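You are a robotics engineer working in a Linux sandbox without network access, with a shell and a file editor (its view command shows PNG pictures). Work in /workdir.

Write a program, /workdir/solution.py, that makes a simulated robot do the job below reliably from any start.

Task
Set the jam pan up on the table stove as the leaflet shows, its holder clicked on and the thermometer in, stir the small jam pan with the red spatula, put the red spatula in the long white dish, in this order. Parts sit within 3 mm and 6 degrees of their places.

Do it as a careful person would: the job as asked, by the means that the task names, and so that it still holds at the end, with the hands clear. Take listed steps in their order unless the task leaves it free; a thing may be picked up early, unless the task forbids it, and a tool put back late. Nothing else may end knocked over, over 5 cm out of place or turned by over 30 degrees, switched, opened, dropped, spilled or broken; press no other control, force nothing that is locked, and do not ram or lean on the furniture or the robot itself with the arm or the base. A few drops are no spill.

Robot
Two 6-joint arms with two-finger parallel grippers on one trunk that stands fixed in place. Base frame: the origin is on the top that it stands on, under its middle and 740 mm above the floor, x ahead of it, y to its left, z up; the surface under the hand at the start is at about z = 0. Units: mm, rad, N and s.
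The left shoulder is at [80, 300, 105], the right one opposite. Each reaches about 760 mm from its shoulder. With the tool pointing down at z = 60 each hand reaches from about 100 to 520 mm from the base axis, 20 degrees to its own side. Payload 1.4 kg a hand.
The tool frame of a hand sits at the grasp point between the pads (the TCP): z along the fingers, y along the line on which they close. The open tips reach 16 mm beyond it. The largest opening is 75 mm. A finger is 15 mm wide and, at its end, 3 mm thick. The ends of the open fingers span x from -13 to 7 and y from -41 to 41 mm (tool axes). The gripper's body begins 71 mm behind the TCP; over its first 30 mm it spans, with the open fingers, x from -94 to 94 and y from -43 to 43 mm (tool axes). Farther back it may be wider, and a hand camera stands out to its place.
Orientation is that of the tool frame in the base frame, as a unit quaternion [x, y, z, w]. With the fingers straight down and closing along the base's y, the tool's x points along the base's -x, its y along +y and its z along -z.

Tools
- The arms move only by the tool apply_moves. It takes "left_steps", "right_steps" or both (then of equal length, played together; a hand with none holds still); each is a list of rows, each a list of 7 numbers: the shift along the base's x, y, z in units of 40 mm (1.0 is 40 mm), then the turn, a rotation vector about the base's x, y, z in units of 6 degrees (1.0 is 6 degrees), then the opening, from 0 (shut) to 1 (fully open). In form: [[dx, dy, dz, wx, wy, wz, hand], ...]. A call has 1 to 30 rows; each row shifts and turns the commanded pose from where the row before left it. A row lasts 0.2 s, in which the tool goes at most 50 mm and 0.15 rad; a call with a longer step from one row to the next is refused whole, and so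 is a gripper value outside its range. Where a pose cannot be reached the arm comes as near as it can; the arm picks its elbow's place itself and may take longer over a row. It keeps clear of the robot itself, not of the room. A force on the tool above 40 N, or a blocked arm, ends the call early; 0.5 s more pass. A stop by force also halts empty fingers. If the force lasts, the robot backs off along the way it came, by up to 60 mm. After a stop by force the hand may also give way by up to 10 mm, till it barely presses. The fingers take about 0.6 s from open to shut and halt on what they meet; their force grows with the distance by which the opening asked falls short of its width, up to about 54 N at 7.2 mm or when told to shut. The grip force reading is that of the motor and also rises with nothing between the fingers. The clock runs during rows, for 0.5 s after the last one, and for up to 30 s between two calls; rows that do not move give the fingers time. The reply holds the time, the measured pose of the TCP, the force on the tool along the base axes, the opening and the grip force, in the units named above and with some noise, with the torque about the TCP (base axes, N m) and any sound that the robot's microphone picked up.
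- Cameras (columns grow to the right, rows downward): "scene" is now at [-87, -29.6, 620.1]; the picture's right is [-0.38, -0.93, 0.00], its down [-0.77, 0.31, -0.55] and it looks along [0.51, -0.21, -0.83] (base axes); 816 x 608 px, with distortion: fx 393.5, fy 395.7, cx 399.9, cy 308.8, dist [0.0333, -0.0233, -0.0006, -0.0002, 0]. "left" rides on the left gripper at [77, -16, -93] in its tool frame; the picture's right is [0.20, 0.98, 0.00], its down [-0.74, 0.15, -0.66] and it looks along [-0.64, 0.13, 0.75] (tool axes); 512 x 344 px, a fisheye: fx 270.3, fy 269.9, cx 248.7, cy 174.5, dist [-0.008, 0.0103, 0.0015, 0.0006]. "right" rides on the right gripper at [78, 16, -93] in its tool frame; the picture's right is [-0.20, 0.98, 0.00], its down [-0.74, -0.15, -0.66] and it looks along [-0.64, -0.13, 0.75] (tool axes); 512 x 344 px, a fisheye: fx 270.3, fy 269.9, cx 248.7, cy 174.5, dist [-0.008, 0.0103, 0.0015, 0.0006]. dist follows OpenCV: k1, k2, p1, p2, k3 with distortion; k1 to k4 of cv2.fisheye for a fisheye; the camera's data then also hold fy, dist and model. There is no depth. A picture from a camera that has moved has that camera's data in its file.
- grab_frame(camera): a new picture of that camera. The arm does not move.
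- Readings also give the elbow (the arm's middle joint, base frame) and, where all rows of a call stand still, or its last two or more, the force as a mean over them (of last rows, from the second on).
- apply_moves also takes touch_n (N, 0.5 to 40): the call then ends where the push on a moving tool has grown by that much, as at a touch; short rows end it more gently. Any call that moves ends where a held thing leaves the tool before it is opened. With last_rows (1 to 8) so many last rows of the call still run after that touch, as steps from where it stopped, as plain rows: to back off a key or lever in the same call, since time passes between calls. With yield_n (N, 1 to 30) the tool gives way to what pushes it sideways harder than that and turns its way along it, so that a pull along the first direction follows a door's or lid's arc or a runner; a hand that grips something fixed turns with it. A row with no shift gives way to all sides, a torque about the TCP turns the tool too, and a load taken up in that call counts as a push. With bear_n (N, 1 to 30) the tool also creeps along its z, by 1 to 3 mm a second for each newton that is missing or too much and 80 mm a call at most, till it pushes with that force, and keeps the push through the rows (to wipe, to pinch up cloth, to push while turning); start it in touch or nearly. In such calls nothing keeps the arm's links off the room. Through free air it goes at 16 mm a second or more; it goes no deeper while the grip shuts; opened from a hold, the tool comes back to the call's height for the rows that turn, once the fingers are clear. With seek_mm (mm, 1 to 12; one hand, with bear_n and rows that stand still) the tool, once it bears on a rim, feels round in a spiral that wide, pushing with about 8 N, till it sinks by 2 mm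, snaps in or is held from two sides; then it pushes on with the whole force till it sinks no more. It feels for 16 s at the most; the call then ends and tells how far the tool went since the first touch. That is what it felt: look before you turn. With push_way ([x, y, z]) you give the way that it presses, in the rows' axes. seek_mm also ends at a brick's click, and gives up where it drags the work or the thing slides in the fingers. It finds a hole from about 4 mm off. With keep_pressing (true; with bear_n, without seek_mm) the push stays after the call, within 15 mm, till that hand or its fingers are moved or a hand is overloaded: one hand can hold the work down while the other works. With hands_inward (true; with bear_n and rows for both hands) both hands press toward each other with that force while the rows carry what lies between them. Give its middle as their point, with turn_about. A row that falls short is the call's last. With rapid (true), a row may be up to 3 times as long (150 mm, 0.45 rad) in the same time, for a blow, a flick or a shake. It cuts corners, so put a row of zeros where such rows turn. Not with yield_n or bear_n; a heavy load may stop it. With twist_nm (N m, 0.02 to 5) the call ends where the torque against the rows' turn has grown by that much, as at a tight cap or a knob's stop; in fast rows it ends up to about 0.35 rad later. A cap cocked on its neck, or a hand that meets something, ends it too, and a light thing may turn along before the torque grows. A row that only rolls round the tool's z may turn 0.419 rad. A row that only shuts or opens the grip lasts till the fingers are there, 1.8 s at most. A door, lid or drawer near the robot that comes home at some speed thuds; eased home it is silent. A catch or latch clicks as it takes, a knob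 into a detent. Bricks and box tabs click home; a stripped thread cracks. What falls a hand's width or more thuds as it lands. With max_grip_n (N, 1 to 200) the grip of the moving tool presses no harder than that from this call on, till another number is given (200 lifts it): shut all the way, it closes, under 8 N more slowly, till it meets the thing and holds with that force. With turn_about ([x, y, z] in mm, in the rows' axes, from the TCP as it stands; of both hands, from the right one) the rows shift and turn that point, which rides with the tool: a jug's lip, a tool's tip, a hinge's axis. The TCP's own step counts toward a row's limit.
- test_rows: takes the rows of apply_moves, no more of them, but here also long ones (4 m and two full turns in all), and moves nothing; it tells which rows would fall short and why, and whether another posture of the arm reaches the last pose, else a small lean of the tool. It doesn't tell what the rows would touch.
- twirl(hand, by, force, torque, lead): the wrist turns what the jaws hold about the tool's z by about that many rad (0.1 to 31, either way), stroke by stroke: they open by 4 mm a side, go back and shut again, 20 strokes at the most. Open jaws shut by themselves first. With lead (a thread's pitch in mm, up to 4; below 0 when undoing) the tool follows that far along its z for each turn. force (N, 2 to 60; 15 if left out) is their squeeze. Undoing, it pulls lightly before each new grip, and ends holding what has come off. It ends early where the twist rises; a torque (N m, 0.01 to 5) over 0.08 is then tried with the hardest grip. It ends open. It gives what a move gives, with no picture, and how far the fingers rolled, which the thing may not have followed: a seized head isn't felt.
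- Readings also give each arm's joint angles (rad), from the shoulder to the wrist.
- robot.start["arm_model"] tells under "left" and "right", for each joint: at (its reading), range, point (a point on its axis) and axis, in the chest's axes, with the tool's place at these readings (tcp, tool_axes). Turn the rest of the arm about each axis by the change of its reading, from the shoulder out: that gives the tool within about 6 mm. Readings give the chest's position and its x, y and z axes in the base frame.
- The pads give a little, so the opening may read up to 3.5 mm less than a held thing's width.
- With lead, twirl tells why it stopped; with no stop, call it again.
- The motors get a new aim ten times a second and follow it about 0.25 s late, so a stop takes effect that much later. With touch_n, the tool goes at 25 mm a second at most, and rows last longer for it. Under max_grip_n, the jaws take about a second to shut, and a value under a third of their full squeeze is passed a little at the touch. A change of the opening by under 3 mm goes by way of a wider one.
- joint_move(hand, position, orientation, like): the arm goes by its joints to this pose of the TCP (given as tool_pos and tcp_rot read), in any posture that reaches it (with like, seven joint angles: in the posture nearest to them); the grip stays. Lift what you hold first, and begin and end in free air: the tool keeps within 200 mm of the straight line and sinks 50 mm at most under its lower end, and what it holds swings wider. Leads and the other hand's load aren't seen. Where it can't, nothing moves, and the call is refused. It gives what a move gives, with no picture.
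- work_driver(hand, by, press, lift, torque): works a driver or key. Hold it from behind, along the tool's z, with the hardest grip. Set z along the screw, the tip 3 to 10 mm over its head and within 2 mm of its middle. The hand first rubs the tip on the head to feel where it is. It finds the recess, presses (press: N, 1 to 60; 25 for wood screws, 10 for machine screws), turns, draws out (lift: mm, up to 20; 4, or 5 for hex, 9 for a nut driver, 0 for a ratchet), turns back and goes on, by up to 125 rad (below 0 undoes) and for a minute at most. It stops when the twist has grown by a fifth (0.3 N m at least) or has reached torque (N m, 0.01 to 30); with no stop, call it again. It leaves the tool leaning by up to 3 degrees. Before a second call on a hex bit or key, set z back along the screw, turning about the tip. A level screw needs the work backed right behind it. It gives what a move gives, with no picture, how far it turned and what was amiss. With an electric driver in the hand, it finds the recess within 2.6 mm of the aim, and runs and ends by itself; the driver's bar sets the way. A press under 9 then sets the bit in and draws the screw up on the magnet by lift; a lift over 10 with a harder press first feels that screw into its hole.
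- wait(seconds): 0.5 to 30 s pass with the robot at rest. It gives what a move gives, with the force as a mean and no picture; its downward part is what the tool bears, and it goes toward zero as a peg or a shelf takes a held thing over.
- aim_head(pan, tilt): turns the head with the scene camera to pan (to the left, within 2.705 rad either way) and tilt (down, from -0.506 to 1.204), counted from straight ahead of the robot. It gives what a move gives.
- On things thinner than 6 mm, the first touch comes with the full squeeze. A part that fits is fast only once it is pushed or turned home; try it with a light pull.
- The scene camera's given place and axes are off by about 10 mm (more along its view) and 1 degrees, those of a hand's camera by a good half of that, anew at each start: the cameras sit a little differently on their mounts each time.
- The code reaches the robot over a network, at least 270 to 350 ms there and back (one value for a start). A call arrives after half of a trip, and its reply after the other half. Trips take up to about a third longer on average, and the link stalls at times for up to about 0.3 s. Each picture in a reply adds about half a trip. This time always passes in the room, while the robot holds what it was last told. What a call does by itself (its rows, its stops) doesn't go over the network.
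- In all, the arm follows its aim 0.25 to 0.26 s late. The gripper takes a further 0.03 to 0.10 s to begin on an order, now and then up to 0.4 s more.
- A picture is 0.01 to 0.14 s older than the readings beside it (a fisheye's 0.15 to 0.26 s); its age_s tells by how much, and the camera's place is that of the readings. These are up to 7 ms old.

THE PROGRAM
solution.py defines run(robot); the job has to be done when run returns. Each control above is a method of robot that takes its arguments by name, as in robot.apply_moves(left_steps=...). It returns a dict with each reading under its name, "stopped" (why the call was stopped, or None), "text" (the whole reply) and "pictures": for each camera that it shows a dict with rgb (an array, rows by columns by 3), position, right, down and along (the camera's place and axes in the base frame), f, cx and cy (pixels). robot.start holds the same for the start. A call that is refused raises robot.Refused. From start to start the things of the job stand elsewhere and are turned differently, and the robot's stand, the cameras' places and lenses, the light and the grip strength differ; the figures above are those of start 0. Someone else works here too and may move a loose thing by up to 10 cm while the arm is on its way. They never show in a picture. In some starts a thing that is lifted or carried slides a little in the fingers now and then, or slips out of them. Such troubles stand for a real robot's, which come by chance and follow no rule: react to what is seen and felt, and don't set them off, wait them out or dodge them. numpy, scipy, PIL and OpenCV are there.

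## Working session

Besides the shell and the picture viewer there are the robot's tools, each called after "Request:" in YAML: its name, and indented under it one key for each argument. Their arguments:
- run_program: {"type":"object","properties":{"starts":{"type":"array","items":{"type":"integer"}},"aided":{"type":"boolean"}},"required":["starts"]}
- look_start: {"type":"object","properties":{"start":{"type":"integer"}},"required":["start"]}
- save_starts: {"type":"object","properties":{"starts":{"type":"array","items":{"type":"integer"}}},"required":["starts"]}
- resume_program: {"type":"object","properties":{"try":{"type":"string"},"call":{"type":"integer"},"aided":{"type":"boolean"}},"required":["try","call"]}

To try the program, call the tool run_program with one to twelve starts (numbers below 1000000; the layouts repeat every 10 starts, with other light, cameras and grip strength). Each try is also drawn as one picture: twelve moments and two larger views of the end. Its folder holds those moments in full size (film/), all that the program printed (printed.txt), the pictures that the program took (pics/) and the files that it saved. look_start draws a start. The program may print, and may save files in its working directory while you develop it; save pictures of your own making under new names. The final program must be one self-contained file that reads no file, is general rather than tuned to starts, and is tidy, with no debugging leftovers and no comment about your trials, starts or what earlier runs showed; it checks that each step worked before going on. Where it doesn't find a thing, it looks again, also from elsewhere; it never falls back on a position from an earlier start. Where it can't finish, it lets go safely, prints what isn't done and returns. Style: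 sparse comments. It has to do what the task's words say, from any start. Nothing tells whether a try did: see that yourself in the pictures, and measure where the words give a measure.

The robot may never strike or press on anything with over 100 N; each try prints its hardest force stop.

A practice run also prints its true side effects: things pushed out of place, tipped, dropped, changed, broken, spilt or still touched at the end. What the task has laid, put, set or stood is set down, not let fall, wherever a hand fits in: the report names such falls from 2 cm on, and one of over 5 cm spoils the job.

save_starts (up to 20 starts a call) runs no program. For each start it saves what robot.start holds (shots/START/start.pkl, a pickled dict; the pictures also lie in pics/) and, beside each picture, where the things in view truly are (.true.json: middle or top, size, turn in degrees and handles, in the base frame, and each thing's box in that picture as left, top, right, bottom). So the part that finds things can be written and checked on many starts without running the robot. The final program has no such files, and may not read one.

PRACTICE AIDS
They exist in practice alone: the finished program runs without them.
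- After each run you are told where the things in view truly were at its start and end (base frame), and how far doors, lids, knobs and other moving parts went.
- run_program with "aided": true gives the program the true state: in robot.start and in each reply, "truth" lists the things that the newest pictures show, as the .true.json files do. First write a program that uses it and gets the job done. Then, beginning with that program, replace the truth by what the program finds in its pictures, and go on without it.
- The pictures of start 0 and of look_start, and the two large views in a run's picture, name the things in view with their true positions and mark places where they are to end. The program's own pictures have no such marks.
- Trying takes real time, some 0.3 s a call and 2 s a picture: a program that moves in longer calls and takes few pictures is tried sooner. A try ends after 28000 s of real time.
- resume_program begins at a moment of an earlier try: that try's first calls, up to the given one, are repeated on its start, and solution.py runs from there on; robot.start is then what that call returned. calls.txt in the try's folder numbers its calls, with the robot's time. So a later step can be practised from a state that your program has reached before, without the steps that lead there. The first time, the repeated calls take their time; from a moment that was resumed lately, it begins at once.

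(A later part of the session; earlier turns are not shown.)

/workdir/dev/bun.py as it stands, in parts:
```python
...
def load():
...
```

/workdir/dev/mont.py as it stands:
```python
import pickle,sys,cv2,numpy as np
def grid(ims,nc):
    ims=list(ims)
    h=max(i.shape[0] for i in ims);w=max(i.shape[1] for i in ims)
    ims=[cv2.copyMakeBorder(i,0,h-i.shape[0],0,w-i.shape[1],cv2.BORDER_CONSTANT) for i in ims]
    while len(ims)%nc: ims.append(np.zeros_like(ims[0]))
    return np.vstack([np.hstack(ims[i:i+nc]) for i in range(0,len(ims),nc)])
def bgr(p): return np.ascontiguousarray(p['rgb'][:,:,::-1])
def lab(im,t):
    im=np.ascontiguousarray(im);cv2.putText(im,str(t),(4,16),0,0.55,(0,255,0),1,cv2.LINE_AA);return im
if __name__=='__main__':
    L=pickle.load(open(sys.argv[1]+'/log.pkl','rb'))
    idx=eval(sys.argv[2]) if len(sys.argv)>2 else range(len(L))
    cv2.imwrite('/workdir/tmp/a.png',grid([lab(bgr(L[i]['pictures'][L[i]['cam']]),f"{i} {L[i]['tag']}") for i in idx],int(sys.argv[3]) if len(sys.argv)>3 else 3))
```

View /workdir/tmp/a.png

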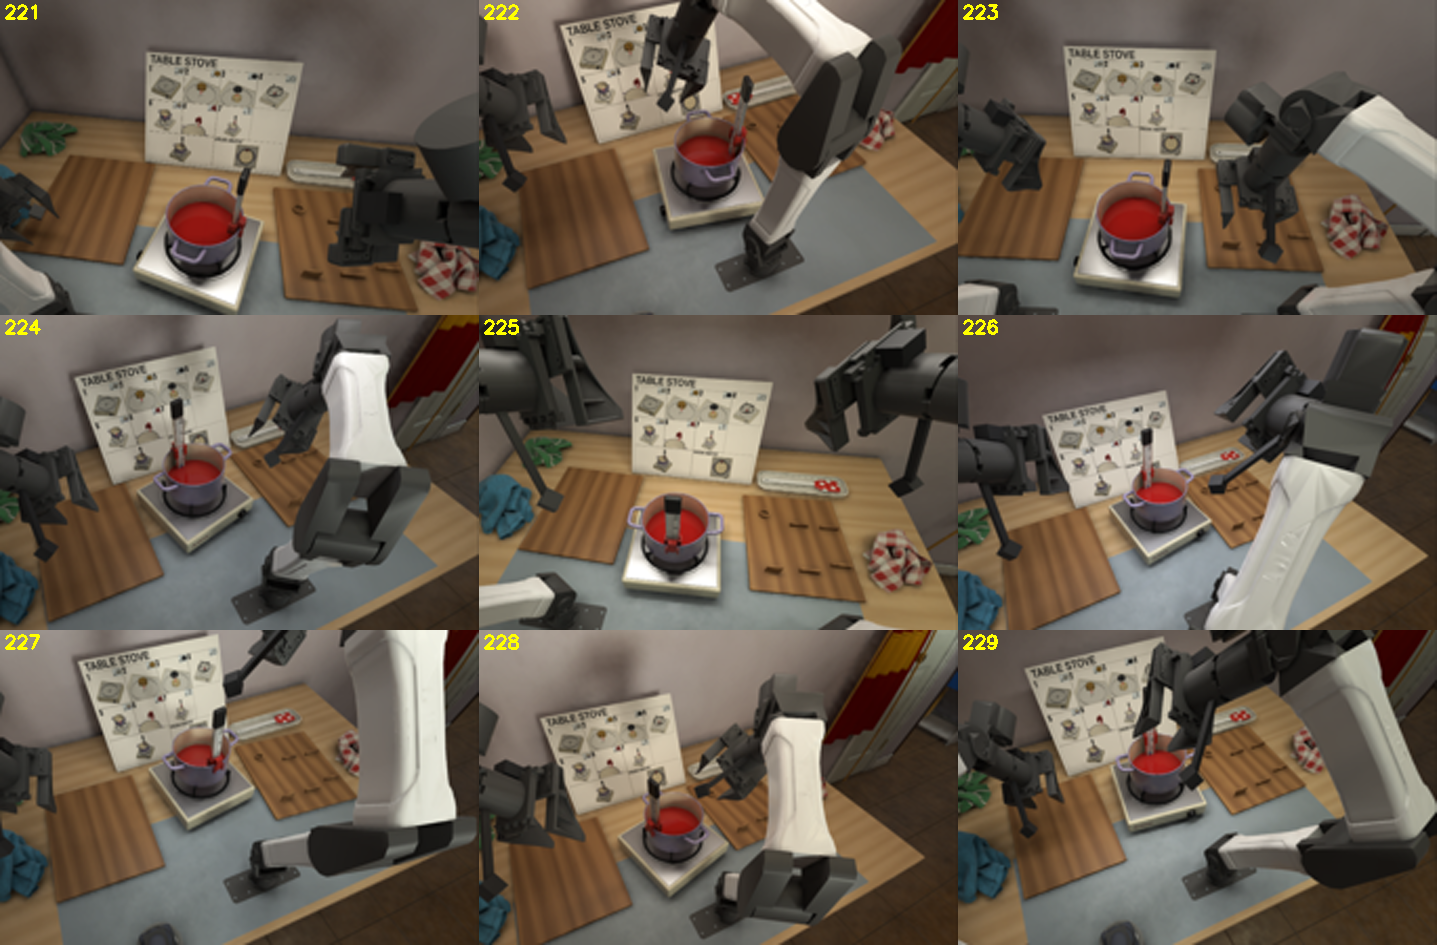

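```bash
cd /workdir/dev; echo; cat lib.py; echo; ls ../shots | tr '\n' ' '; grep -h -A3 "leaflet" ../shots/*8/pics/*.true.json 2>/dev/null | head -5 | cut -c1-200; sed -n 80,140p tail.py; nproc
```

```text
import os
os.environ['OMP_NUM_THREADS']='1';os.environ['OPENBLAS_NUM_THREADS']='1'
import glob,pickle,sys,time,json
for f in sorted(glob.glob('/workdir/src/p*.py')): exec(compile(open(f).read(),f,'exec'))
from mont import grid,bgr,lab as label
cv2.setNumThreads(1)
np.set_printoptions(precision=2,suppress=True,linewidth=190)
TRUE={'stove':('table stove',[0,-6,35.5]),'crown':('brass burner crown',[0,0,8]),'lid':('small burner lid',[0,0,8]),'support':('pan support',[0,0,21.5]),
   'pan':('small jam pan',[0,3.2,37.5]),'holder':('thermometer holder',[0,0,16]),'thermometer':('sugar thermometer',[0,0,102.5]),'spatula':('red spatula',[0,0,125]),
   'tool board':('tool board',[0,0,20]),'pan board':('pan board',[0,0,5]),'dish':('stove dish',[0,0,4])}
def truth_poses(tr):
    tr={t['name']:t for t in tr};out={}
    for n,(name,c) in TRUE.items():
        if name not in tr: continue
        t=tr[name]
        if n=='dish': out[n]=shift(*t['top'][:2])@turn(UP,t['yaw']*DEG);continue
        p=np.array(t['centre'],float);p[2]=np.mean(t['foot_top_z'])
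        R=rot([0,0,(t['yaw']+45*(n=='support'))*DEG])@rot([t['tilt']*DEG*(1 if n=='holder' else -1),0,0])
        out[n]=pose(R,p-R@c)
    return out
def sixd(T): return six(T)*[1,1,1,1/DEG,1/DEG,1/DEG]
def rgb_of(shot): return (255*np.clip(cv2.cvtColor(shot.lab,cv2.COLOR_Lab2BGR),0,1)**.7).astype(np.uint8)
def overlay(W,shot,k=2,names=None):
    im=cv2.resize(rgb_of(shot),None,fx=k,fy=k,interpolation=cv2.INTER_CUBIC)
    for n in names or W.things():
        o=W.tracer(shot,n)(W.relative(shot.camera,n)[0])
        for u in (o.uv+.5)*k-.5: cv2.circle(im,tuple((u*16).astype(int)),8,(0,255,0),-1,cv2.LINE_AA,4)
    return im
def closeup(shot,T,o,P,rad,size=380):
    X=xf(T,np.array([P],float))[0];uv=shot.lens(X);r=rad*shot.f[0]/norm(X)
    k=size/(2*r)*(-1 if shot.fisheye else 1);A=np.array([[k,0,size/2-k*uv[0]],[0,k,size/2-k*uv[1]]])
    im=cv2.warpAffine(rgb_of(shot),A,(size,size),flags=cv2.INTER_CUBIC)
    for u in (o.uv if o else []): cv2.circle(im,tuple(((A[:,:2]@u+A[:,2])*16).astype(int)),12,(0,255,0),-1,cv2.LINE_AA,4)
    return im
def show(im,name='a'): cv2.imwrite(f'/workdir/tmp/{name}.png',im)
def load(run):
    L=pickle.load(open(f'/workdir/runs/{run}/log.pkl','rb'))
    st=int(run.split('start')[1]);s=pickle.load(open(f'/workdir/shots/{st}/start.pkl','rb'))
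    O={}
    for l in L: O.update(truth_poses(l.get('truth',[])))
    return s,L,O
_logs={}
def getlog(run):
    run=glob.glob(f'/workdir/runs/{run}*')[0] if not os.path.exists(f'/workdir/runs/{run}') else f'/workdir/runs/{run}'
    if run not in _logs: _logs.clear();_logs[run]=pickle.load(open(run+'/log.pkl','rb'))
    return _logs[run]
def replay(run,i):
    import copy
    o=getlog(run)['obs'][i];W=World.__new__(World);vars(W).update(copy.deepcopy(o['world']))
    pic=dict(o['pic'],rgb=cv2.imdecode(o['pic']['rgb'],1))
    return W,W.shot(o['cam'],pic,o['q']),o
def planner_at(run,i):
    W=replay(run,i)[0];P=Planner(W);st=pickle.load(open(glob.glob(f'/workdir/runs/{run}/state_crown.pkl')[0],'rb'));vars(P).update(st[1]);P.map_room();return W,P

0 1 10 11 12 13 14 15 16 17 18 19 2 3 4 5 6 7 8 9 def true_seat(n):
    b = SEATS[n].base
    if TRUE[n][0] not in SPY.truth: return ''
    A, B = SPY.truth[TRUE[n][0]], SPY.truth[TRUE[b][0]]
    d = rot([0, 0, -B['yaw'] * DEG]) @ (np.array(A['centre']) - B['centre'])
    return 'TRUE %s yaw %.0f tilt %.0f' % (d[:2] + TRUE[b][1][:2] - TRUE[n][1][:2] - SEATS[n].poses[0][:2, 3], wrap((A['yaw'] - B['yaw']) * DEG) / DEG, A['tilt']) + ' z %s' % A['foot_top_z']
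@hook(Cook, 'seated')
def _(old, C, n, *a):
    r = old(C, n, *a); W, s = C.world, SEATS[n]
    if W.parent[n] == s.base and LOG.get('last') != (n, SPY.n):
        LOG['last'] = n, SPY.n
        e = min((C.misfit(n, p) for p in W[s.base] @ s.poses), key=lambda e: norm(e[3:])); R = W[s.base][:3, :3]
        say(' SEATED', n, r, e[:3] @ R, e[3:] @ R / DEG, true_seat(n))
    return r
@hook(Cook, 'check_pan')
def _(old, C, *a):
    if 'holder' not in SKIP or a: old(C, *a)
@hook(Cook, 'recover')
def _(old, C, trouble):
    say('TROUBLE', trouble)
    if not isinstance(trouble, Trouble): traceback.print_exception(trouble, file=sys.stdout)
    old(C, trouble)
@hook(Cook, 'search')
def _(old, C, name):
    old(C, name); say('FOUND', name, sixd(C.world[name]))
@hook(Cook, 'survey')
def _(old, C):
    if not RESUME: return old(C)
    w, p, arms, SPY.n, _ = STATE
    vars(C.world).update(w); vars(C.planner).update(p); C.planner.map_room()
    for h in SIDE: vars(C.arms[h]).update(arms[h])
real_run = run
def run(robot):
    global SPY, STATE
    SPY = Spy(robot)
    if RESUME:
        STATE = pickle.load(open(RESUME, 'rb')); SPY.start = STATE[-1]
    SPY.first = SPY.start
    KNOWN.update(SPY.start)
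    try: real_run(SPY)
    except KeyboardInterrupt: pass
    except Exception: traceback.print_exc(file=sys.stdout)
    finally:
        for o in LOG['obs']: o['world'] = vars(o['world'])
        pickle.dump(LOG, open('log.pkl', 'wb')); say('END cpu %.0f' % time.process_time()); print(' ' * 2500)
2
```

```bash
cd /workdir; cat src/p5_plan.py; ls -lt dev | head -30
```

```text
# Planning

class Trouble(Exception):
    """Something did not go as planned."""


class Lost(Trouble):
    """A thing has to be looked for anew."""

    def __init__(self, name, why="is not where it was"):
        super().__init__(f"the {name} {why}")
        self.name = name


def block(x0, x1, y0, y1, z0, z1):
    def distance(P):
        d = np.maximum([x0, y0, z0] - P, P - [x1, y1, z1])
        return norm(d.clip(0), axis=-1) + np.minimum(d.max(-1), 0)
    return distance


def tube(r0, r1, z0, z1):
    section = block(r0 or -r1, r1, -999, 999, z0, z1)
    return lambda P: section(np.stack([np.hypot(P[..., 0], P[..., 1]), 0 * P[..., 1], P[..., 2]], -1))


def around(count, solid):
    return [lambda P, R=R: solid(P @ R) for R in rot(np.outer(circle(count), UP))]


SOLIDS = {
    "stove": [block(-121, 121, -121, 121, 0, PLATE), block(59, 86, -132, -120, 16, 42), tube(0, 10, 0, 65),
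              block(-3, 3, -28, -22, 0, 72)],
    "crown": [tube(0, 28, 0, 16)], "lid": [tube(0, 27, 0, 16)],
    "support": [tube(81, 88, 0, 8), *around(4, block(36, 87, -3, 3, 29, 35)), *around(4, block(81, 87, -3, 3, 0, 43))],
    "pan": [tube(73, 77, 0, 75), tube(0, 75, 0, 40), *around(2, block(75, 110, -33, 33, 63, 72)),
            block(-16, 16, 76, 82, 53, 74)],
    "holder": [block(-18, 18, -14, 2, 0, 28), block(-9, 9, 2, 14, 2, 32)],
    "thermometer": [block(-14, 14, -5, 5, 0, 205)],
    "spatula": [block(-26, 26, -3, 3, 0, 75), block(-9, 9, -4, 4, 75, 250)],
    "dish": [block(-145, 145, -45, 45, 0, DISH_FLOOR), *around(2, block(-145, 145, 41, 45, 0, 15)),
             *around(2, block(138, 145, -45, 45, 0, 15))]}

# What the things are propped up on where they lie at first.
PROPS = {"lid": [tube(0, 11, -2, 4)], "holder": [block(-21, 21, 4, 8, -14, 15)],
         "thermometer": [block(-25, 25, 6, 30, z - 4, z + 4) for z in (31, 152)],
         "spatula": [block(-25, 25, 6, 30, z - 4, z + 4) for z in (39, 183)]}


def gap_to(name, P):
    return np.min([solid(P) for solid in SOLIDS[name]], 0)


Grip = namedtuple("Grip", "grasps costs widths final opening force weight")
Places = namedtuple("Places", "poses costs sweep slant", defaults=[0.55])
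BACK_OFF = shift(z=-45)
FEET = np.array([(60, 300, 40, 60), (60, -300, 40, 60)])
Pinch = namedtuple("Pinch", "spots tilts depths width aside final", defaults=[0, True])


def make_grip(name, force, weight, *kinds):
    """Tool poses on a thing. Each kind has spots (y along the closing line, z toward the upright hand),
    tilts in degrees, depths of the fingertips below the spot, the width between the fingers, how far aside they go,
    and whether it serves for fitting the thing or only for turning it over."""
    grasps, costs, widths, final = map(np.array, zip(*[
        (spot @ turn(UP, flip) @ shift(kind.aside) @ turn(Y_AXIS, PI - tilt) @ shift(depth / 7, 0, depth - 15),
         1.5 * np.sin(tilt) ** 2 + 2 * (depth != kind.depths[0]) + rank, kind.width, kind.final)
        for rank, kind in enumerate(Pinch(*kind) for kind in kinds)
        for spot, flip, tilt, depth in product(kind.spots, circle(2), np.radians(kind.tilts), kind.depths)]))
    palm = xf_balls(grasps, np.r_[palm_balls("left"), palm_balls("right")])
    free = (gap_to(name, palm[..., :3]) - palm[..., 3]).min(1) > 4
    return Grip(grasps[free], costs[free], widths[free], final[free], min(widths.max() + 20, 75), force, weight)


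def either_face(name, spots, *rest):
    return Pinch(spots, *rest), Pinch(REVERSAL[name] @ spots, *rest, final=False)


def by_the_edge(degrees, height, thickness):
    return Pinch(turn(UP, np.radians(degrees)) @ shift(27, 0, height) @ FLAT @ ACROSS, [0], [13], thickness, 0, False)


ACROSS, FLAT = turn(UP, PI / 2), turn(Y_AXIS, PI / 2)
BETWEEN_HANDLES = turn(UP, np.radians([-38, 38, *range(135, 226, 15)]))
BESIDE_NOTCH = turn(UP, np.radians(range(30, 151, 15)))
GRIPS = {name: make_grip(name, *rest) for name, *rest in (
    ("crown", 30, 2.4, *either_face("crown", BESIDE_NOTCH @ shift(z=10), [-15, 0, 15, 28], [6], 57.6),
     by_the_edge(range(-60, 241, 15), 8.1, 16.2)),
    ("lid", 25, 0.9, *either_face("lid", turn(UP, circle(12)[:6]) @ shift(z=12), [0, 14, 26], [3.5], 52.8),
     by_the_edge(range(0, 360, 30), 10.4, 8.8)),
    ("support", 200, 2.6, (turn(UP, circle(4)) @ shift(54, 0, 32), [-15, 0, 15, 30], [13], 5.8)),
    ("pan", 200, 6.2, (BETWEEN_HANDLES @ shift(0, 76, 62) @ turn(X_AXIS, -2 * DEG), [0, 10, 20, 30], [15], 3.1)),
    ("holder", 200, 0, ([shift(0, -5.5, 24) @ ACROSS], range(-20, 51, 10), [4], 35.8),
     ([shift(z=25)], [10, 20, 30], [3], 27.7, -8),
     ([shift(0, -6, 14) @ ACROSS], range(0, 360, 15), [2], 35.8, 0, False),
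     (shift([-14, 14], -7, 14) @ turn(X_AXIS, PI / 2), range(-100, 101, 20), [4], 27.8, 0, False)),
    ("thermometer", 25, 0.5, (shift(z=[75, 120, 187]) @ ACROSS @ FLAT, range(0, 360, 10), [10, 3], 28.7),
     (shift(z=[120, 160, 187]) @ FLAT, range(0, 360, 10), [14], 10)),
    ("spatula", 200, 0.4, (shift(z=[130, 230]) @ ACROSS @ FLAT, range(0, 360, 15), [10, 3], 19.6),
     (shift(z=[130, 230]) @ FLAT, range(0, 360, 15), [14], 8.6)))}


def lifted(*heights):
    return shift(z=np.array(heights, float))


class Planner:
    """Knows what is in the way, and chooses grasps, routes and lookouts."""

    def __init__(self, world):
        self.world, self.first, self.meetings, self.variety = world, {}, {}, 0.0
        self.failures = {name: np.zeros(len(grip.grasps)) for name, grip in GRIPS.items()}
        self.unknown = np.ones(TABLE.shape[:2], np.uint8)
        self.height, self.room = np.full(TABLE.shape[:2], 115.0), [tube(0, 45, 0, 900)]

    def footprint(self, name):
        return cv2.convexHull(cells(xf(self.world[name], MESH[name].skin))[:, ::-1].copy())

    def map_room(self):
        """Takes all that lies away from the job's things for clutter, and what lies beyond them for walls."""
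        world, spots = self.world, []
        for name in world.things():
            spots += [xf(T, MESH[name].skin) for T in (world[name], self.first.setdefault(name, world[name]))]
            if not world.holder_of(name):
                cv2.fillConvexPoly(self.unknown, self.footprint(name), 0)
        spots, dish = np.concatenate(spots), np.full(3, np.inf)
        self.unknown[TABLE[..., 0] < spots[:, 0].min() + 30] = 0
        self.height = np.clip(1.6 * (GRAIN * cv2.distanceTransform(self.unknown, cv2.DIST_L2, 3) - 25), BOARD, 115)
        if "dish" in world.local:
            dish = world.middle("dish")
            cv2.fillConvexPoly(self.height, self.footprint("dish"), 0)
        for name in world.fallen:
            floor = min(xf(world[name], MESH[name].skin)[:, 2].min() - 3, BOARD)
            cv2.polylines(self.height, [self.footprint(name)], True, floor, 30)
        low, high, far = min(spots[:, 1].min(), -270) - 140, max(spots[:, 1].max(), 270) + 140, spots[:, 0].max()
        self.room[1:] = [
            lambda P: -block(-165 - 25 * self.variety, far + 100, low, high, -999, 660)(P),
            lambda P: np.maximum(0.8 * (far - 80 - P[:, 0]) + 0.6 * P[:, 2], 155 - np.abs(P[:, 1] - dish[1]))]

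    def clearance(self, balls, without=()):
        """How far sets of balls stay from the room and from the things."""
        P = balls[..., :3].reshape(-1, 3)
        gap = np.min([P[:, 2] - self.height[tuple(cells(P).T)]] + [solid(P) for solid in self.room], 0)
        bodies = [(name, self.world[name], SOLIDS[name]) for name in set(self.world.things()) - set(without)]
        for name, T, solids in bodies + [(name, T, PROPS.get(name, [])) for name, T in self.first.items()]:
            near = np.flatnonzero(norm(P - xf(T, MESH[name].middle), axis=1) < MESH[name].radius + 90)
            if len(near):
                Q = xf(inv(T), P[near])
                gap[near] = np.min([gap[near]] + [solid(Q) for solid in solids], 0)
        return (gap.reshape(balls.shape[:-1]) - balls[..., 3] * 1.15).min(-1)

    def carried(self, hand):
        """Balls in the tool's frame that cover its fingers and what they hold."""
        world = self.world
        skins = [xf(inv(world[hand]) @ world[name], MESH[name].skin) for name in world.riders(hand)]
        return np.concatenate([finger_balls(world.opening[hand])] + [dots(skin) for skin in skins])

    def freedom(self, hand, other_postures=()):
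        """A function that tells how far postures keep an arm and its load from everything else."""
        world, other, carried = self.world, OTHER[hand], self.carried(hand)
        other_postures = np.array([world.posture(other), *other_postures])
        neighbour = np.concatenate(world.balls(other, other_postures, self.carried(other)))

        def gaps(q):
            balls = world.balls(hand, q, carried)
            return np.min([self.clearance(balls[:, 3:], world.riders(hand)), ball_gap(balls, neighbour) - 22,
                           ball_gap(balls[:, 13:], balls[:, :8]) - 8, ball_gap(balls[:, 13:], FEET)], 0)
        return gaps

    def within_limits(self, hand, q):
        offset = self.world.values[hand + " joints"]
        return np.clip(q, Q_LOW + offset + 0.04, Q_HIGH + offset - 0.04)

    def route(self, hand, goal):
        """Postures between which an arm can go straight to a goal; a pan stays level."""
        world, start, gaps = self.world, self.world.posture(hand), self.freedom(hand)
        level = world.local["pan"] if "pan" in world.riders(hand) else None
        ends = np.array([start, goal])
        end_gaps, end_spots = gaps(ends), world.tool(hand, ends)[:, :3, 3]

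        def risk(q):
            T = world.tool(hand, q)
            wanted = np.minimum(end_gaps - 2 + 0.25 * norm(T[:, None, :3, 3] - end_spots, axis=2), 25).min(1)
            short = wanted - gaps(q)
            if level is not None:
                short = np.maximum(short, 3 * (np.arccos((T @ level)[:, 2, 2].clip(-1, 1)) / DEG - 7))
            return np.where(short > np.maximum(0.7 * wanted, 3), np.inf, short.clip(0) / 30)

        for count in (0, 40, 150, 400):
            T = world.tool(hand, start + RANDOM.random((count + 1, 1)) * (goal - start))
            offsets = RANDOM.normal(size=(count + 1, 3)) * count ** 0.5 * [6, 6, 4] + [-20, 0, 50]
            if level is None:
                vias = world.reach(hand, pose(p=offsets) @ T)[0] + RANDOM.normal(size=(count + 1, 6)) * count / 1500
            else:
                T = T @ level
                T = pose(p=T[:, :3, 3] + offsets) @ turn(UP, heading(T) + RANDOM.normal(0, 0.2, count + 1))
                vias = world.reach(hand, T @ inv(level))[0]
            vias = self.within_limits(hand, vias)
            nodes = np.r_[ends, vias[np.isfinite(risk(vias))][:count]]
            lengths = norm((nodes[:, None] - nodes) * [1, 1, 1, 0.6, 0.5, 0.4], axis=2) + 0.05
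            costs, checked = lengths.copy(), set()
            for _ in range(20 + count):
                totals, before = dijkstra(costs, indices=1, return_predecessors=True)
                if totals[0] > lengths[0, 1] + 0.02 + count / 30:
                    break
                path = [0]
                while path[-1] != 1:
                    path.append(before[path[-1]])
                legs = set(zip(path, path[1:])) - checked
                if not legs:
                    return nodes[path[1:]]
                for i, j in legs:
                    costs[i, j] = costs[j, i] = lengths[i, j] + risk(
                        np.linspace(nodes[i], nodes[j], int(lengths[i, j] / 0.03) + 2)[1:-1]).sum()
                    checked |= {(i, j), (j, i)}
        raise Trouble(f"the {hand} arm finds no free way")

    def refuge(self, hand, other_postures=()):
        """A folded posture well clear of the things and of the other arm's coming postures."""
        q = self.within_limits(hand, DEG * RANDOM.normal([-15, -25, 95, 70, 90, 0], [35, 18, 18, 15, 15, 20], (250, 6)))
        gaps = self.freedom(hand, other_postures)(q)
        return q[np.argmin(norm(q - self.world.posture(hand), axis=1) - gaps.clip(None, 45) / 5)]

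    def lookout(self, hand, point, across, least, room, other_postures):
        """A free posture from which the hand's camera sees a point, looking square to the direction across."""
        world, other, count = self.world, OTHER[hand], 60000
        u, v = RANDOM.uniform(-1.5, 1.5, (2, count))
        rays = unit(RANDOM.normal([0, 0, -0.9], [1, 1, 0.4], (count, 3)))
        eyes = point - least * RANDOM.uniform(1.1, 1.8, (count, 1)) * rays
        right = unit(np.cross(rays, RANDOM.normal(size=(count, 3))))
        axes = np.stack([right, np.cross(rays, right), rays], -1) @ rot(np.c_[0.17 * v - 0.28, 0.5 * u, 0 * u])
        q, margin = world.reach(hand, pose(axes, eyes) @ inv(world.local[hand + " camera"]))
        costs = (norm(eyes - point, axis=1) / 100 + 0.3 * norm(q - world.posture(hand), axis=1)
                 + 4 * (unit(rays * [1, 1, 0]) @ across) ** 2 + 5 * (rays[:, 2] + 0.6) ** 2
                 + u * u + v * v + 8 * np.hypot(u, v).clip(1))
        best = np.flatnonzero((margin > 0.12) & (np.abs(q[:, 0]) < 1.8) & (np.hypot(u, v) < 1.6))
        best = best[np.argsort(costs[best])]
        gaps, later_gaps = self.freedom(hand), self.freedom(hand, other_postures)
        screen, ignored = world.balls(other, world.posture(other)), [*world.riders(other), "thermometer"]
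        for k in np.array_split(best, len(best) // 30 + 1):
            sight = dots(np.linspace(point - 60 * rays[k], eyes[k], 12, axis=1))
            clear = np.minimum(ball_gap(sight, screen) - 15, self.clearance(sight, ignored))
            free = (gaps(q[k]) > room) & (later_gaps(q[k]) > -12) & (clear > 5)
            if free.any():
                return q[k[free.argmax()]]
        return self.refuge(hand, other_postures)

    def grasp_costs(self, hand, name, places, grasps, play=20):
        """How awkward it is to take or leave a thing at each place with each grasp."""
        world = self.world
        tools = (places.poses[:, None] @ grasps)[:, :, None]
        q, margin = world.reach(hand, np.concatenate([tools @ BACK_OFF, places.sweep @ tools], 2))
        margin = margin.min(2)
        costs, widths = np.full(margin.shape, np.inf), GRIPS[name].widths[:len(grasps)]
        usable = (margin > 0.02 - 0.02 * self.variety) & (np.abs(tools[:, :, 0, 2, 1]) <= places.slant)
        shoulder = np.array([(80, -300 * SIDE[hand], z, 85) for z in (40, 130)])
        for width in set(widths):
            ok = usable & (widths == width)
            balls = world.balls(hand, q[ok], finger_balls(min(width + play, 75)))[:, :, 3:]
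            gap = np.min([self.clearance(balls, [name, *world.riders(name)]).min(1),
                          ball_gap(balls[:, 0, 10:25], balls[:, 0, :5]) - 8, ball_gap(balls[:, 1], shoulder)], 0)
            strain = 0.12 / margin[ok].clip(0.015) + 5 / (gap.clip(-1) + 2) - (gap + 1).clip(None, 0)
            costs[ok] = np.where(gap > -1 - 1.5 * self.variety, strain, np.inf)
        return costs + np.reshape(places.costs, (-1, 1))

    def jaws(self, name, k):
        """The opening for a grasp; narrower where a thing has fallen close to others."""
        world, grip = self.world, GRIPS[name]
        openings = np.minimum(grip.widths[k] + np.array([22, 16, 12, 9] if name in world.fallen else [22]), 75)
        tools = lifted(4, 8, 12) @ world[name] @ grip.grasps[k]
        gaps = [self.clearance(xf_balls(tools, finger_balls(opening)), [name]).min() for opening in openings]
        return openings[np.argmax(np.minimum(gaps, 3) + openings / 10)]

    def table_stops(self, name):
        """Free places on the boards at which a thing can be set down for a new grasp."""
        if name in LONG:
            return Places(np.zeros((0, 4, 4)), 0, lifted(0))
        pan, support, crown = (self.first[other][:3, 3] for other in ("pan", "support", "crown"))
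        spots = np.array([pan, 0.75 * pan + 0.25 * support, 0.45 * pan + 0.55 * support, crown]) * [1, 1, 0]
        poses = np.array([pose(p=spot + BOARD * UP) @ spin @ rest
                          for spot, spin, rest in product(spots, turn(UP, circle(24)), rests(name)[:6])])
        skins = xf_balls(shift(z=15) @ poses, dots(MESH[name].skin))
        return Places(poses[self.clearance(skins, [name]) > 12], 5, lifted(0, 40))

    def handovers(self, name):
        """The cost of passing a thing between each left and each right grasp, and where to do it."""
        if name not in self.meetings:
            count, grip = 400, GRIPS[name]
            poses = pose(Rotation.from_quat(RANDOM.normal(size=(count, 4))).as_matrix(),
                         RANDOM.uniform([220, -130, 180], [450, 130, 400], (count, 3))) @ pose(p=-MESH[name].middle)
            places = Places(poses[self.clearance(xf_balls(poses, dots(MESH[name].skin)), [name]) > 40], 2, lifted(0), 1)
            left, right = (np.float32(self.grasp_costs(hand, name, places, grip.grasps)) for hand in SIDE)
            bodies = [xf_balls(grip.grasps, np.r_[palm_balls(hand), finger_balls(grip.opening)[::3]]) for hand in SIDE]
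            gap = np.array([ball_gap(body, bodies[1]) for body in bodies[0]])
            best = np.array([(column[:, None] + right).argmin(0) for column in left.T])
            costs = np.take_along_axis(left.T, best, 1) + np.take_along_axis(right, best, 0)
            costs += 40 / gap.clip(1) + 15 * (name in DISCS)
            self.meetings[name] = np.where(gap > (15 if name in DISCS else 25), costs, np.inf), places.poses[best]
        return self.meetings[name]

    def plan(self, name, goal, afterwards=None):
        """The next step toward a goal: its kind, the hand, the index of its grasp or place, and the place."""
        world, grip, holder = self.world, GRIPS[name], self.world.holder_of(name)
        grasps, entry, steps = {hand: grip.grasps.copy() for hand in SIDE}, {}, {}
        held = norm((grip.grasps - inv(world.local[name])) * [1, 1, 1, 0.02], axis=(1, 2)).argmin()
        choice = grip.costs + 2 * self.failures[name] + self.variety * RANDOM.random(len(grip.costs))
        gripper = np.r_[palm_balls("left"), finger_balls(grip.opening)]
        for rider in world.riders(name):
            body = xf_balls(inv(world[rider]) @ world[name] @ grip.grasps, gripper)
            choice[(gap_to(rider, body[..., :3]) - body[..., 3]).min(1) < 10] = np.inf
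        for hand in SIDE:
            entry[hand] = np.full(len(grip.grasps), np.inf)
            if hand == holder:
                entry[hand][held], grasps[hand][held] = 0, inv(world.local[name])
            elif not holder:
                way = norm(world.reach(hand, world[name] @ grip.grasps @ BACK_OFF)[0] - world.posture(hand), axis=1)
                here = Places(world[name][None], 0, lifted(0, 4, 8, 30))
                play, care = (9, 3) if name in world.fallen else (20, 1)
                entry[hand] = care * self.grasp_costs(hand, name, here, grip.grasps, play)[0]
                entry[hand] += choice + way.clip(0, 0.5)
            steps[hand] = {"finish": np.where(grip.final, self.grasp_costs(hand, name, goal, grasps[hand]), np.inf)}
            if afterwards:
                steps[hand]["finish"] += self.grasp_costs(hand, name, afterwards, grasps[hand]).min(0).clip(0, 15)

        def remaining(hand):
            return np.min([costs.min(0, initial=np.inf) for costs in steps[hand].values()], 0)

        if min((entry[hand] + remaining(hand)).min() for hand in SIDE) > 8:
            stops = self.table_stops(name)
            at_stop = {hand: self.grasp_costs(hand, name, stops, grasps[hand]) for hand in SIDE}
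            for _ in range(4):
                onward = {hand: remaining(hand) + choice for hand in SIDE}
                from_stop = np.min([(at_stop[hand] + onward[hand]).min(1) for hand in SIDE], 0)
                for hand in SIDE:
                    steps[hand]["rest"] = at_stop[hand] + from_stop[:, None]
                    if name in LONG + DISCS:
                        passing = self.handovers(name)[0]
                        steps[hand]["pass"] = (passing.T if hand == "left" else passing) + onward[OTHER[hand]][:, None]
        hand = min(SIDE, key=lambda hand: (entry[hand] + remaining(hand)).min())
        totals = entry[hand] + remaining(hand)
        if np.isinf(totals.min()):
            raise Lost(name, "cannot be brought to its place with any grasp")
        if not holder:
            return "take", hand, totals.argmin(), None
        kind = min(steps[hand], key=lambda kind: steps[hand][kind][:, held].min(initial=np.inf))
        k = steps[hand][kind][:, held].argmin()
        if kind == "pass":
            return kind, hand, k, self.handovers(name)[1][(held, k) if hand == "left" else (k, held)]
        return kind, hand, k, (stops if kind == "rest" else goal).poses[k]


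total 5156
-rw-r--r-- 1 agent agent    1196 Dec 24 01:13 m44.py
-rw-r--r-- 1 agent agent  107047 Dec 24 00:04 final_c.py
-rw-r--r-- 1 agent agent    1198 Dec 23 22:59 x_far.py
-rw-r--r-- 1 agent agent     564 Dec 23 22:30 x_lost2.py
-rw-r--r-- 1 agent agent     435 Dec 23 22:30 e.py
-rw-r--r-- 1 agent agent     423 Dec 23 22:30 t7.py
-rw-r--r-- 1 agent agent     546 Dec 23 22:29 t6.py
-rw-r--r-- 1 agent agent     249 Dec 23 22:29 o1
-rw-r--r-- 1 agent agent     258 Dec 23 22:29 o2
-rw-r--r-- 1 agent agent     462 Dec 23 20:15 ends.py
-rw-r--r-- 1 agent agent  104343 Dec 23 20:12 final_b.py
-rw-r--r-- 1 agent agent     446 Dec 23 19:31 t5.py
-rw-r--r-- 1 agent agent     993 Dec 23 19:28 t4.py
-rw-r--r-- 1 agent agent     656 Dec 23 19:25 pe.py
-rw-r--r-- 1 agent agent     902 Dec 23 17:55 t3.py
-rw-r--r-- 1 agent agent     513 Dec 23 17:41 t2.py
-rw-r--r-- 1 agent agent     446 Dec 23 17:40 t1.py
-rw-r--r-- 1 agent agent    1140 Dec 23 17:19 x_lost.py
-rw-r--r-- 1 agent agent     684 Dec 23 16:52 pv.py
-rw-r--r-- 1 agent agent  102043 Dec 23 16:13 final_a.py
-rw-r--r-- 1 agent agent    5810 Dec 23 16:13 tail.py
-rw-r--r-- 1 agent agent     775 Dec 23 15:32 en.py
-rw-r--r-- 1 agent agent    1058 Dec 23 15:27 cy.py
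-rw-r--r-- 1 agent agent    1520 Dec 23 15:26 cw.py
-rw-r--r-- 1 agent agent    1194 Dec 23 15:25 cz.py
-rw-r--r-- 1 agent agent     489 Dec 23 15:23 q1.py
-rw-r--r-- 1 agent agent     375 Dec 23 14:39 q2.py
-rw-r--r-- 1 agent agent     918 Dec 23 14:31 tc.py
-rw-r--r-- 1 agent agent    1346 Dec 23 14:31 ta.py
```

```bash
cd /workdir/dev; for f in pl.py pf.py pf2.py pf3.py pt.py x_far.py; do echo "--- $f"; cat $f | cut -c1-220; done; ls ../runs/043_start216 ../runs/039*/ | head -40; ls -la ../runs/043*/log.pkl ../runs/039*/log.pkl; python - <<'E'
import json,glob
for s in (8,18):
    for f in glob.glob(f'/workdir/shots/{s}/pics/*.true.json'):
        t=json.load(open(f)); t=t if isinstance(t,list) else t.get('things',t)
        for x in t:
            if isinstance(x,dict) and 'leaflet' in x['name']: print(s,x.get('centre'),x.get('yaw'))
E
```

```text
--- pl.py
from lib import *
SEAT={'crown':('stove',shift(z=PLATE)[None],22),'lid':('crown',shift(z=10.2)@turn(UP,circle(24)),12),'support':('stove',shift(z=PLATE)@turn(UP,circle(4)+PI/4),8),
 'pan':('stove',shift(z=PLATE+35.4)[None],12),'holder':('pan',shift(0,71.3,58.7)[None],22),'thermometer':('holder',shift(0,-6.35,-54.7)@turn(UP,circle(2)),90)}
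def desc(T): return '%s yaw %.0f down %.0f'%(T[:3,3].round(),np.arctan2(-T[1,0],-T[0,0])/DEG,np.arccos(-T[2,2]*.99999)/DEG)
def bring(W,P,n,goal,after=None):
    for it in range(8):
        t=time.time()
        try: kind,h,k,x=P.plan(n,goal,after)
        except Trouble as e: print('FAIL',end='; ');return
        t=time.time()-t;t2=time.time();r=[]
        def go(h,T):
            q=W.reach(h,T)[0];o=OTHER[h]
            way=np.linspace(W.posture(h),q,6)
            try:
                if not W.riders(o) and P.freedom(o,way)(W.posture(o)[None])[0]<40:
                    qo=P.refuge(o,way);r.append(-len(P.route(o,qo)));setq(o,qo)
                r.append(len(P.route(h,q)))
            except Trouble as e: r.append('NOWAY')
            setq(h,q)
        def setq(h,q): W.q[h]=W.link_q[h]=q-W.bend(h,q)
        def jump(h,T): setq(h,W.reach(h,T)[0])
        if kind=='take':
            T=W[n]@GRIPS[n].grasps[k];W.opening[h]=GRIPS[n].opening;go(h,T@BACK_OFF);jump(h,T);W.attach(n,h,0,0);jump(h,shift(z=30)@T)
        elif kind=='pass':
            T=x@inv(W.local[n]);go(h,T);W.opening[OTHER[h]]=GRIPS[n].opening;go(OTHER[h],x@GRIPS[n].grasps[k]@BACK_OFF);jump(OTHER[h],x@GRIPS[n].grasps[k]);W.attach(n,OTHER[h],0,0);jump(h,T@BACK_OFF)
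        else:
            T=x@inv(W.local[n]);go(h,(shift(z=40) if kind=='rest' else goal.sweep[-1])@T)
            if not after: jump(h,T);W.attach(n,None,0,0);jump(h,T@BACK_OFF)
        if V: print('   ',n,kind,h,desc(T),r,GRIPS[n].widths[k] if kind in('take','pass') else k,'%.1fs %.1fs'%(t,time.time()-t2))
        else: print(kind[0]+h[0]+('%.0f'%GRIPS[n].widths[k] if kind in('take','pass') else '')+'!'*('NOWAY' in r),end=' ' if kind!='finish' else '; ',flush=True)
        if kind=='finish': return
V=len(sys.argv)>2
def setup(st):
    s,L,O=load(f'007_start{st}');W=World(s);P=Planner(W)
    for n in MESH: W.enter(n,O[n],1,1)
    W.read(dict(L[0],text=""));P.map_room();print('\n',st,end=': ');return W,P
def goal_of(W,n):
    if n in SEATS: return (Places(W[SEATS[n].base]@SEATS[n].poses,0,lifted(0,SEATS[n].heights[0]+10)),)
    return Places(W['pan']@UPRIGHT,6 * UPRIGHT[:, 0, 1] ** 2, np.r_[ROUND[::3], lifted(90)]),Places(W["dish"] @ LAID, 0.15 * (LAID_HEIGHTS - 10), lifted(0, 30))
if __name__=='__main__':
  for st in eval(sys.argv[1]):
    W,P=setup(st)
    for n,s in SEATS.items():
        bring(W,P,n,*goal_of(W,n));W.enter(n,W[s.base]@s.poses[0],1,1)
    bring(W,P,'spatula',*goal_of(W,'spatula'));print('k',round(heading(inv(W['pan'])@W['spatula'])/DEG),end=' ')
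    bring(W,P,'spatula',goal_of(W,'spatula')[1])
--- pf.py
"""pf.py name layouts count : plans from random fallen poses"""
import sys;n,lay,cnt=sys.argv[1:4];del sys.argv[1:]
from pl import *
R=np.random.default_rng(1)
for st in eval(lay):
    W0,P0=setup(st);start=W0.middle(n)
    for m,s in SEATS.items():
        if m==n: break
        W0.enter(m,W0[s.base]@s.poses[0],1,1)
    for i in range(int(cnt)):
        W=deepcopy(W0);P=Planner(W);P.first=P0.first;P.unknown=P0.unknown.copy();P.meetings=P0.meetings
        rs=rests(n);T=turn(UP,heading(W0[n]@inv(rs[0]))+R.normal(0,.5 if n in LONG else 2))@rs[i%len(rs)]
        for _ in range(99):
            U=shift(*(start[:2]+R.normal(0,35,2)-xf(T,MESH[n].middle)[0,:2]),BOARD)@T
            if min(gap_to(o,xf(inv(W[o])@shift(z=12)@U,MESH[n].skin)).min() for o in W.things() if o!=n)>6: break
        W.enter(n,U,1,1);W.drop(n);P.map_room();bring(W,P,n,*goal_of(W,n))
--- pf2.py
import sys;del sys.argv[1:]
from pl import *
n='holder';W,P=setup(1)
for m,s in SEATS.items():
    if m==n: break
    W.enter(m,W[s.base]@s.poses[0],1,1)
S=P.table_stops(n);g=GRIPS[n];print(len(g.grasps),len(S.poses))
for h in SIDE:
    c=P.grasp_costs(h,n,S,g.grasps);T=S.poses[:,None]@g.grasps;down=np.arccos(-T[...,2,2]*.9999)/DEG
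    key=np.c_[(xf(S.poses,MESH[n].middle[None])[:,0,:2]/100).round(),S.poses[:,2,1].round()]
    for k in np.unique(key,axis=0):
        m=(key==k).all(1);ok=np.isfinite(c[m]);print(h,k,m.sum(),ok.sum(),np.unique(down[m][ok&(g.widths>30)].round())[-3:])
--- pf3.py
import sys
src=open('pf.py').read().replace("bring(W,P,n,*goal_of(W,n))","why(W,P,n)")
def why(W,P,n):
    g=GRIPS[n];here=Places(W[n][None],0,lifted(0,30));c=P.grasp_costs('right',n,here,g.grasps)[0];T=W[n]@g.grasps
    down=np.arccos(-T[:,2,2]*.9999)/DEG;S=P.table_stops(n);at=P.grasp_costs('right',n,S,g.grasps).min(0)
    m=W.reach('right',T)[1]
    print(W.middle(n).round(),' '.join('%d:%.0f/%.2f/%.0f/%.0f'%(k,down[k],m[k],c[k],at[k]) for k in np.flatnonzero((down<20)|np.isfinite(c))[:10]))
exec(src)
--- pt.py
from lib import *
for i in map(int,sys.argv[2:]):
    W,sh,o=replay(sys.argv[1],i);t={t['name']:t for t in o['truth']};p,s=t['small jam pan'],t['pan support']
    print(i,o['n'],'bel',sixd(inv(W['stove']@SEATS['pan'].poses[0])@W['pan']).round(1),'inhand',sixd(inv(GRIPS['pan'].grasps[norm((GRIPS['pan'].grasps - inv(W.local['pan'])) * [1, 1, 1, 0.02], axis=(1, 2)).argmin()])@inv
--- x_far.py
FAR={}
@hook(Cook,'travel')
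def _(old,C,hand,q):
    W=C.world;XR=np.random.default_rng(int(abs(W.q[hand]).sum()*1e5))
    if not W.riders(hand): return old(C,hand,q)
    if not FAR:
        FAR.update({'crown':1,'lid':1,'holder':1,XR.choice(['thermometer','spatula']):1})
    name=W.riders(hand)[0]
    if not FAR.get(name): return old(C,hand,q)
    FAR[name]=0;A=C.arms[hand]
    path=np.vstack([W.posture(hand),C.planner.route(hand,q)]);path=np.concatenate(np.linspace(path[:-1],path[1:],20,axis=1))
    s=np.r_[0,norm(np.diff(fk(hand,path)[:,:3,3],axis=0),axis=1).cumsum()]
    A.follow(path[s<XR.uniform(.2,.55)*s[-1]])
    A.grip(W.opening[hand]+6);raise Trouble('INJECTED '+name)
@hook(Cook,'search')
def _(old,C,name):
    t0=time.process_time()
    try: old(C,name)
    finally:
        t=SPY.truth.get(TRUE.get(name,[0])[0]);W=C.world
        if t and name in W.local: say('FOUND?',W.middle(name).round(),'tilt %.0f'%(np.arccos(W[name][2,2]*.9999)/DEG),'TRUE',t['centre'],t['yaw'],t['tilt'],t['foot_top_z'],'cpu %.0f'%(time.process_time()-t0))
@hook(Cook,'recover')
def _(old,C,trouble):
    if 'nowhere' in str(trouble): say('TROUBLE',trouble);raise KeyboardInterrupt
    old(C,trouble)
../runs/039_start11543/:
calls.txt
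film.png
printed.txt
solution.py
state_crown.pkl
state_holder.pkl
state_lay.pkl
state_lid.pkl
state_pan.pkl
state_stir.pkl
state_support.pkl
state_thermometer.pkl

../runs/039_start13654/:
calls.txt
film.png
printed.txt
solution.py
state_crown.pkl
state_holder.pkl
state_lay.pkl
state_lid.pkl
state_pan.pkl
state_stir.pkl
state_support.pkl
state_thermometer.pkl

../runs/039_start15765/:
calls.txt
film.png
printed.txt
solution.py
state_crown.pkl
state_holder.pkl
state_lay.pkl
state_lid.pkl
state_pan.pkl
state_stir.pkl
state_support.pklls: cannot access '../runs/043*/log.pkl': No such file or directory
ls: cannot access '../runs/039*/log.pkl': No such file or directory
```

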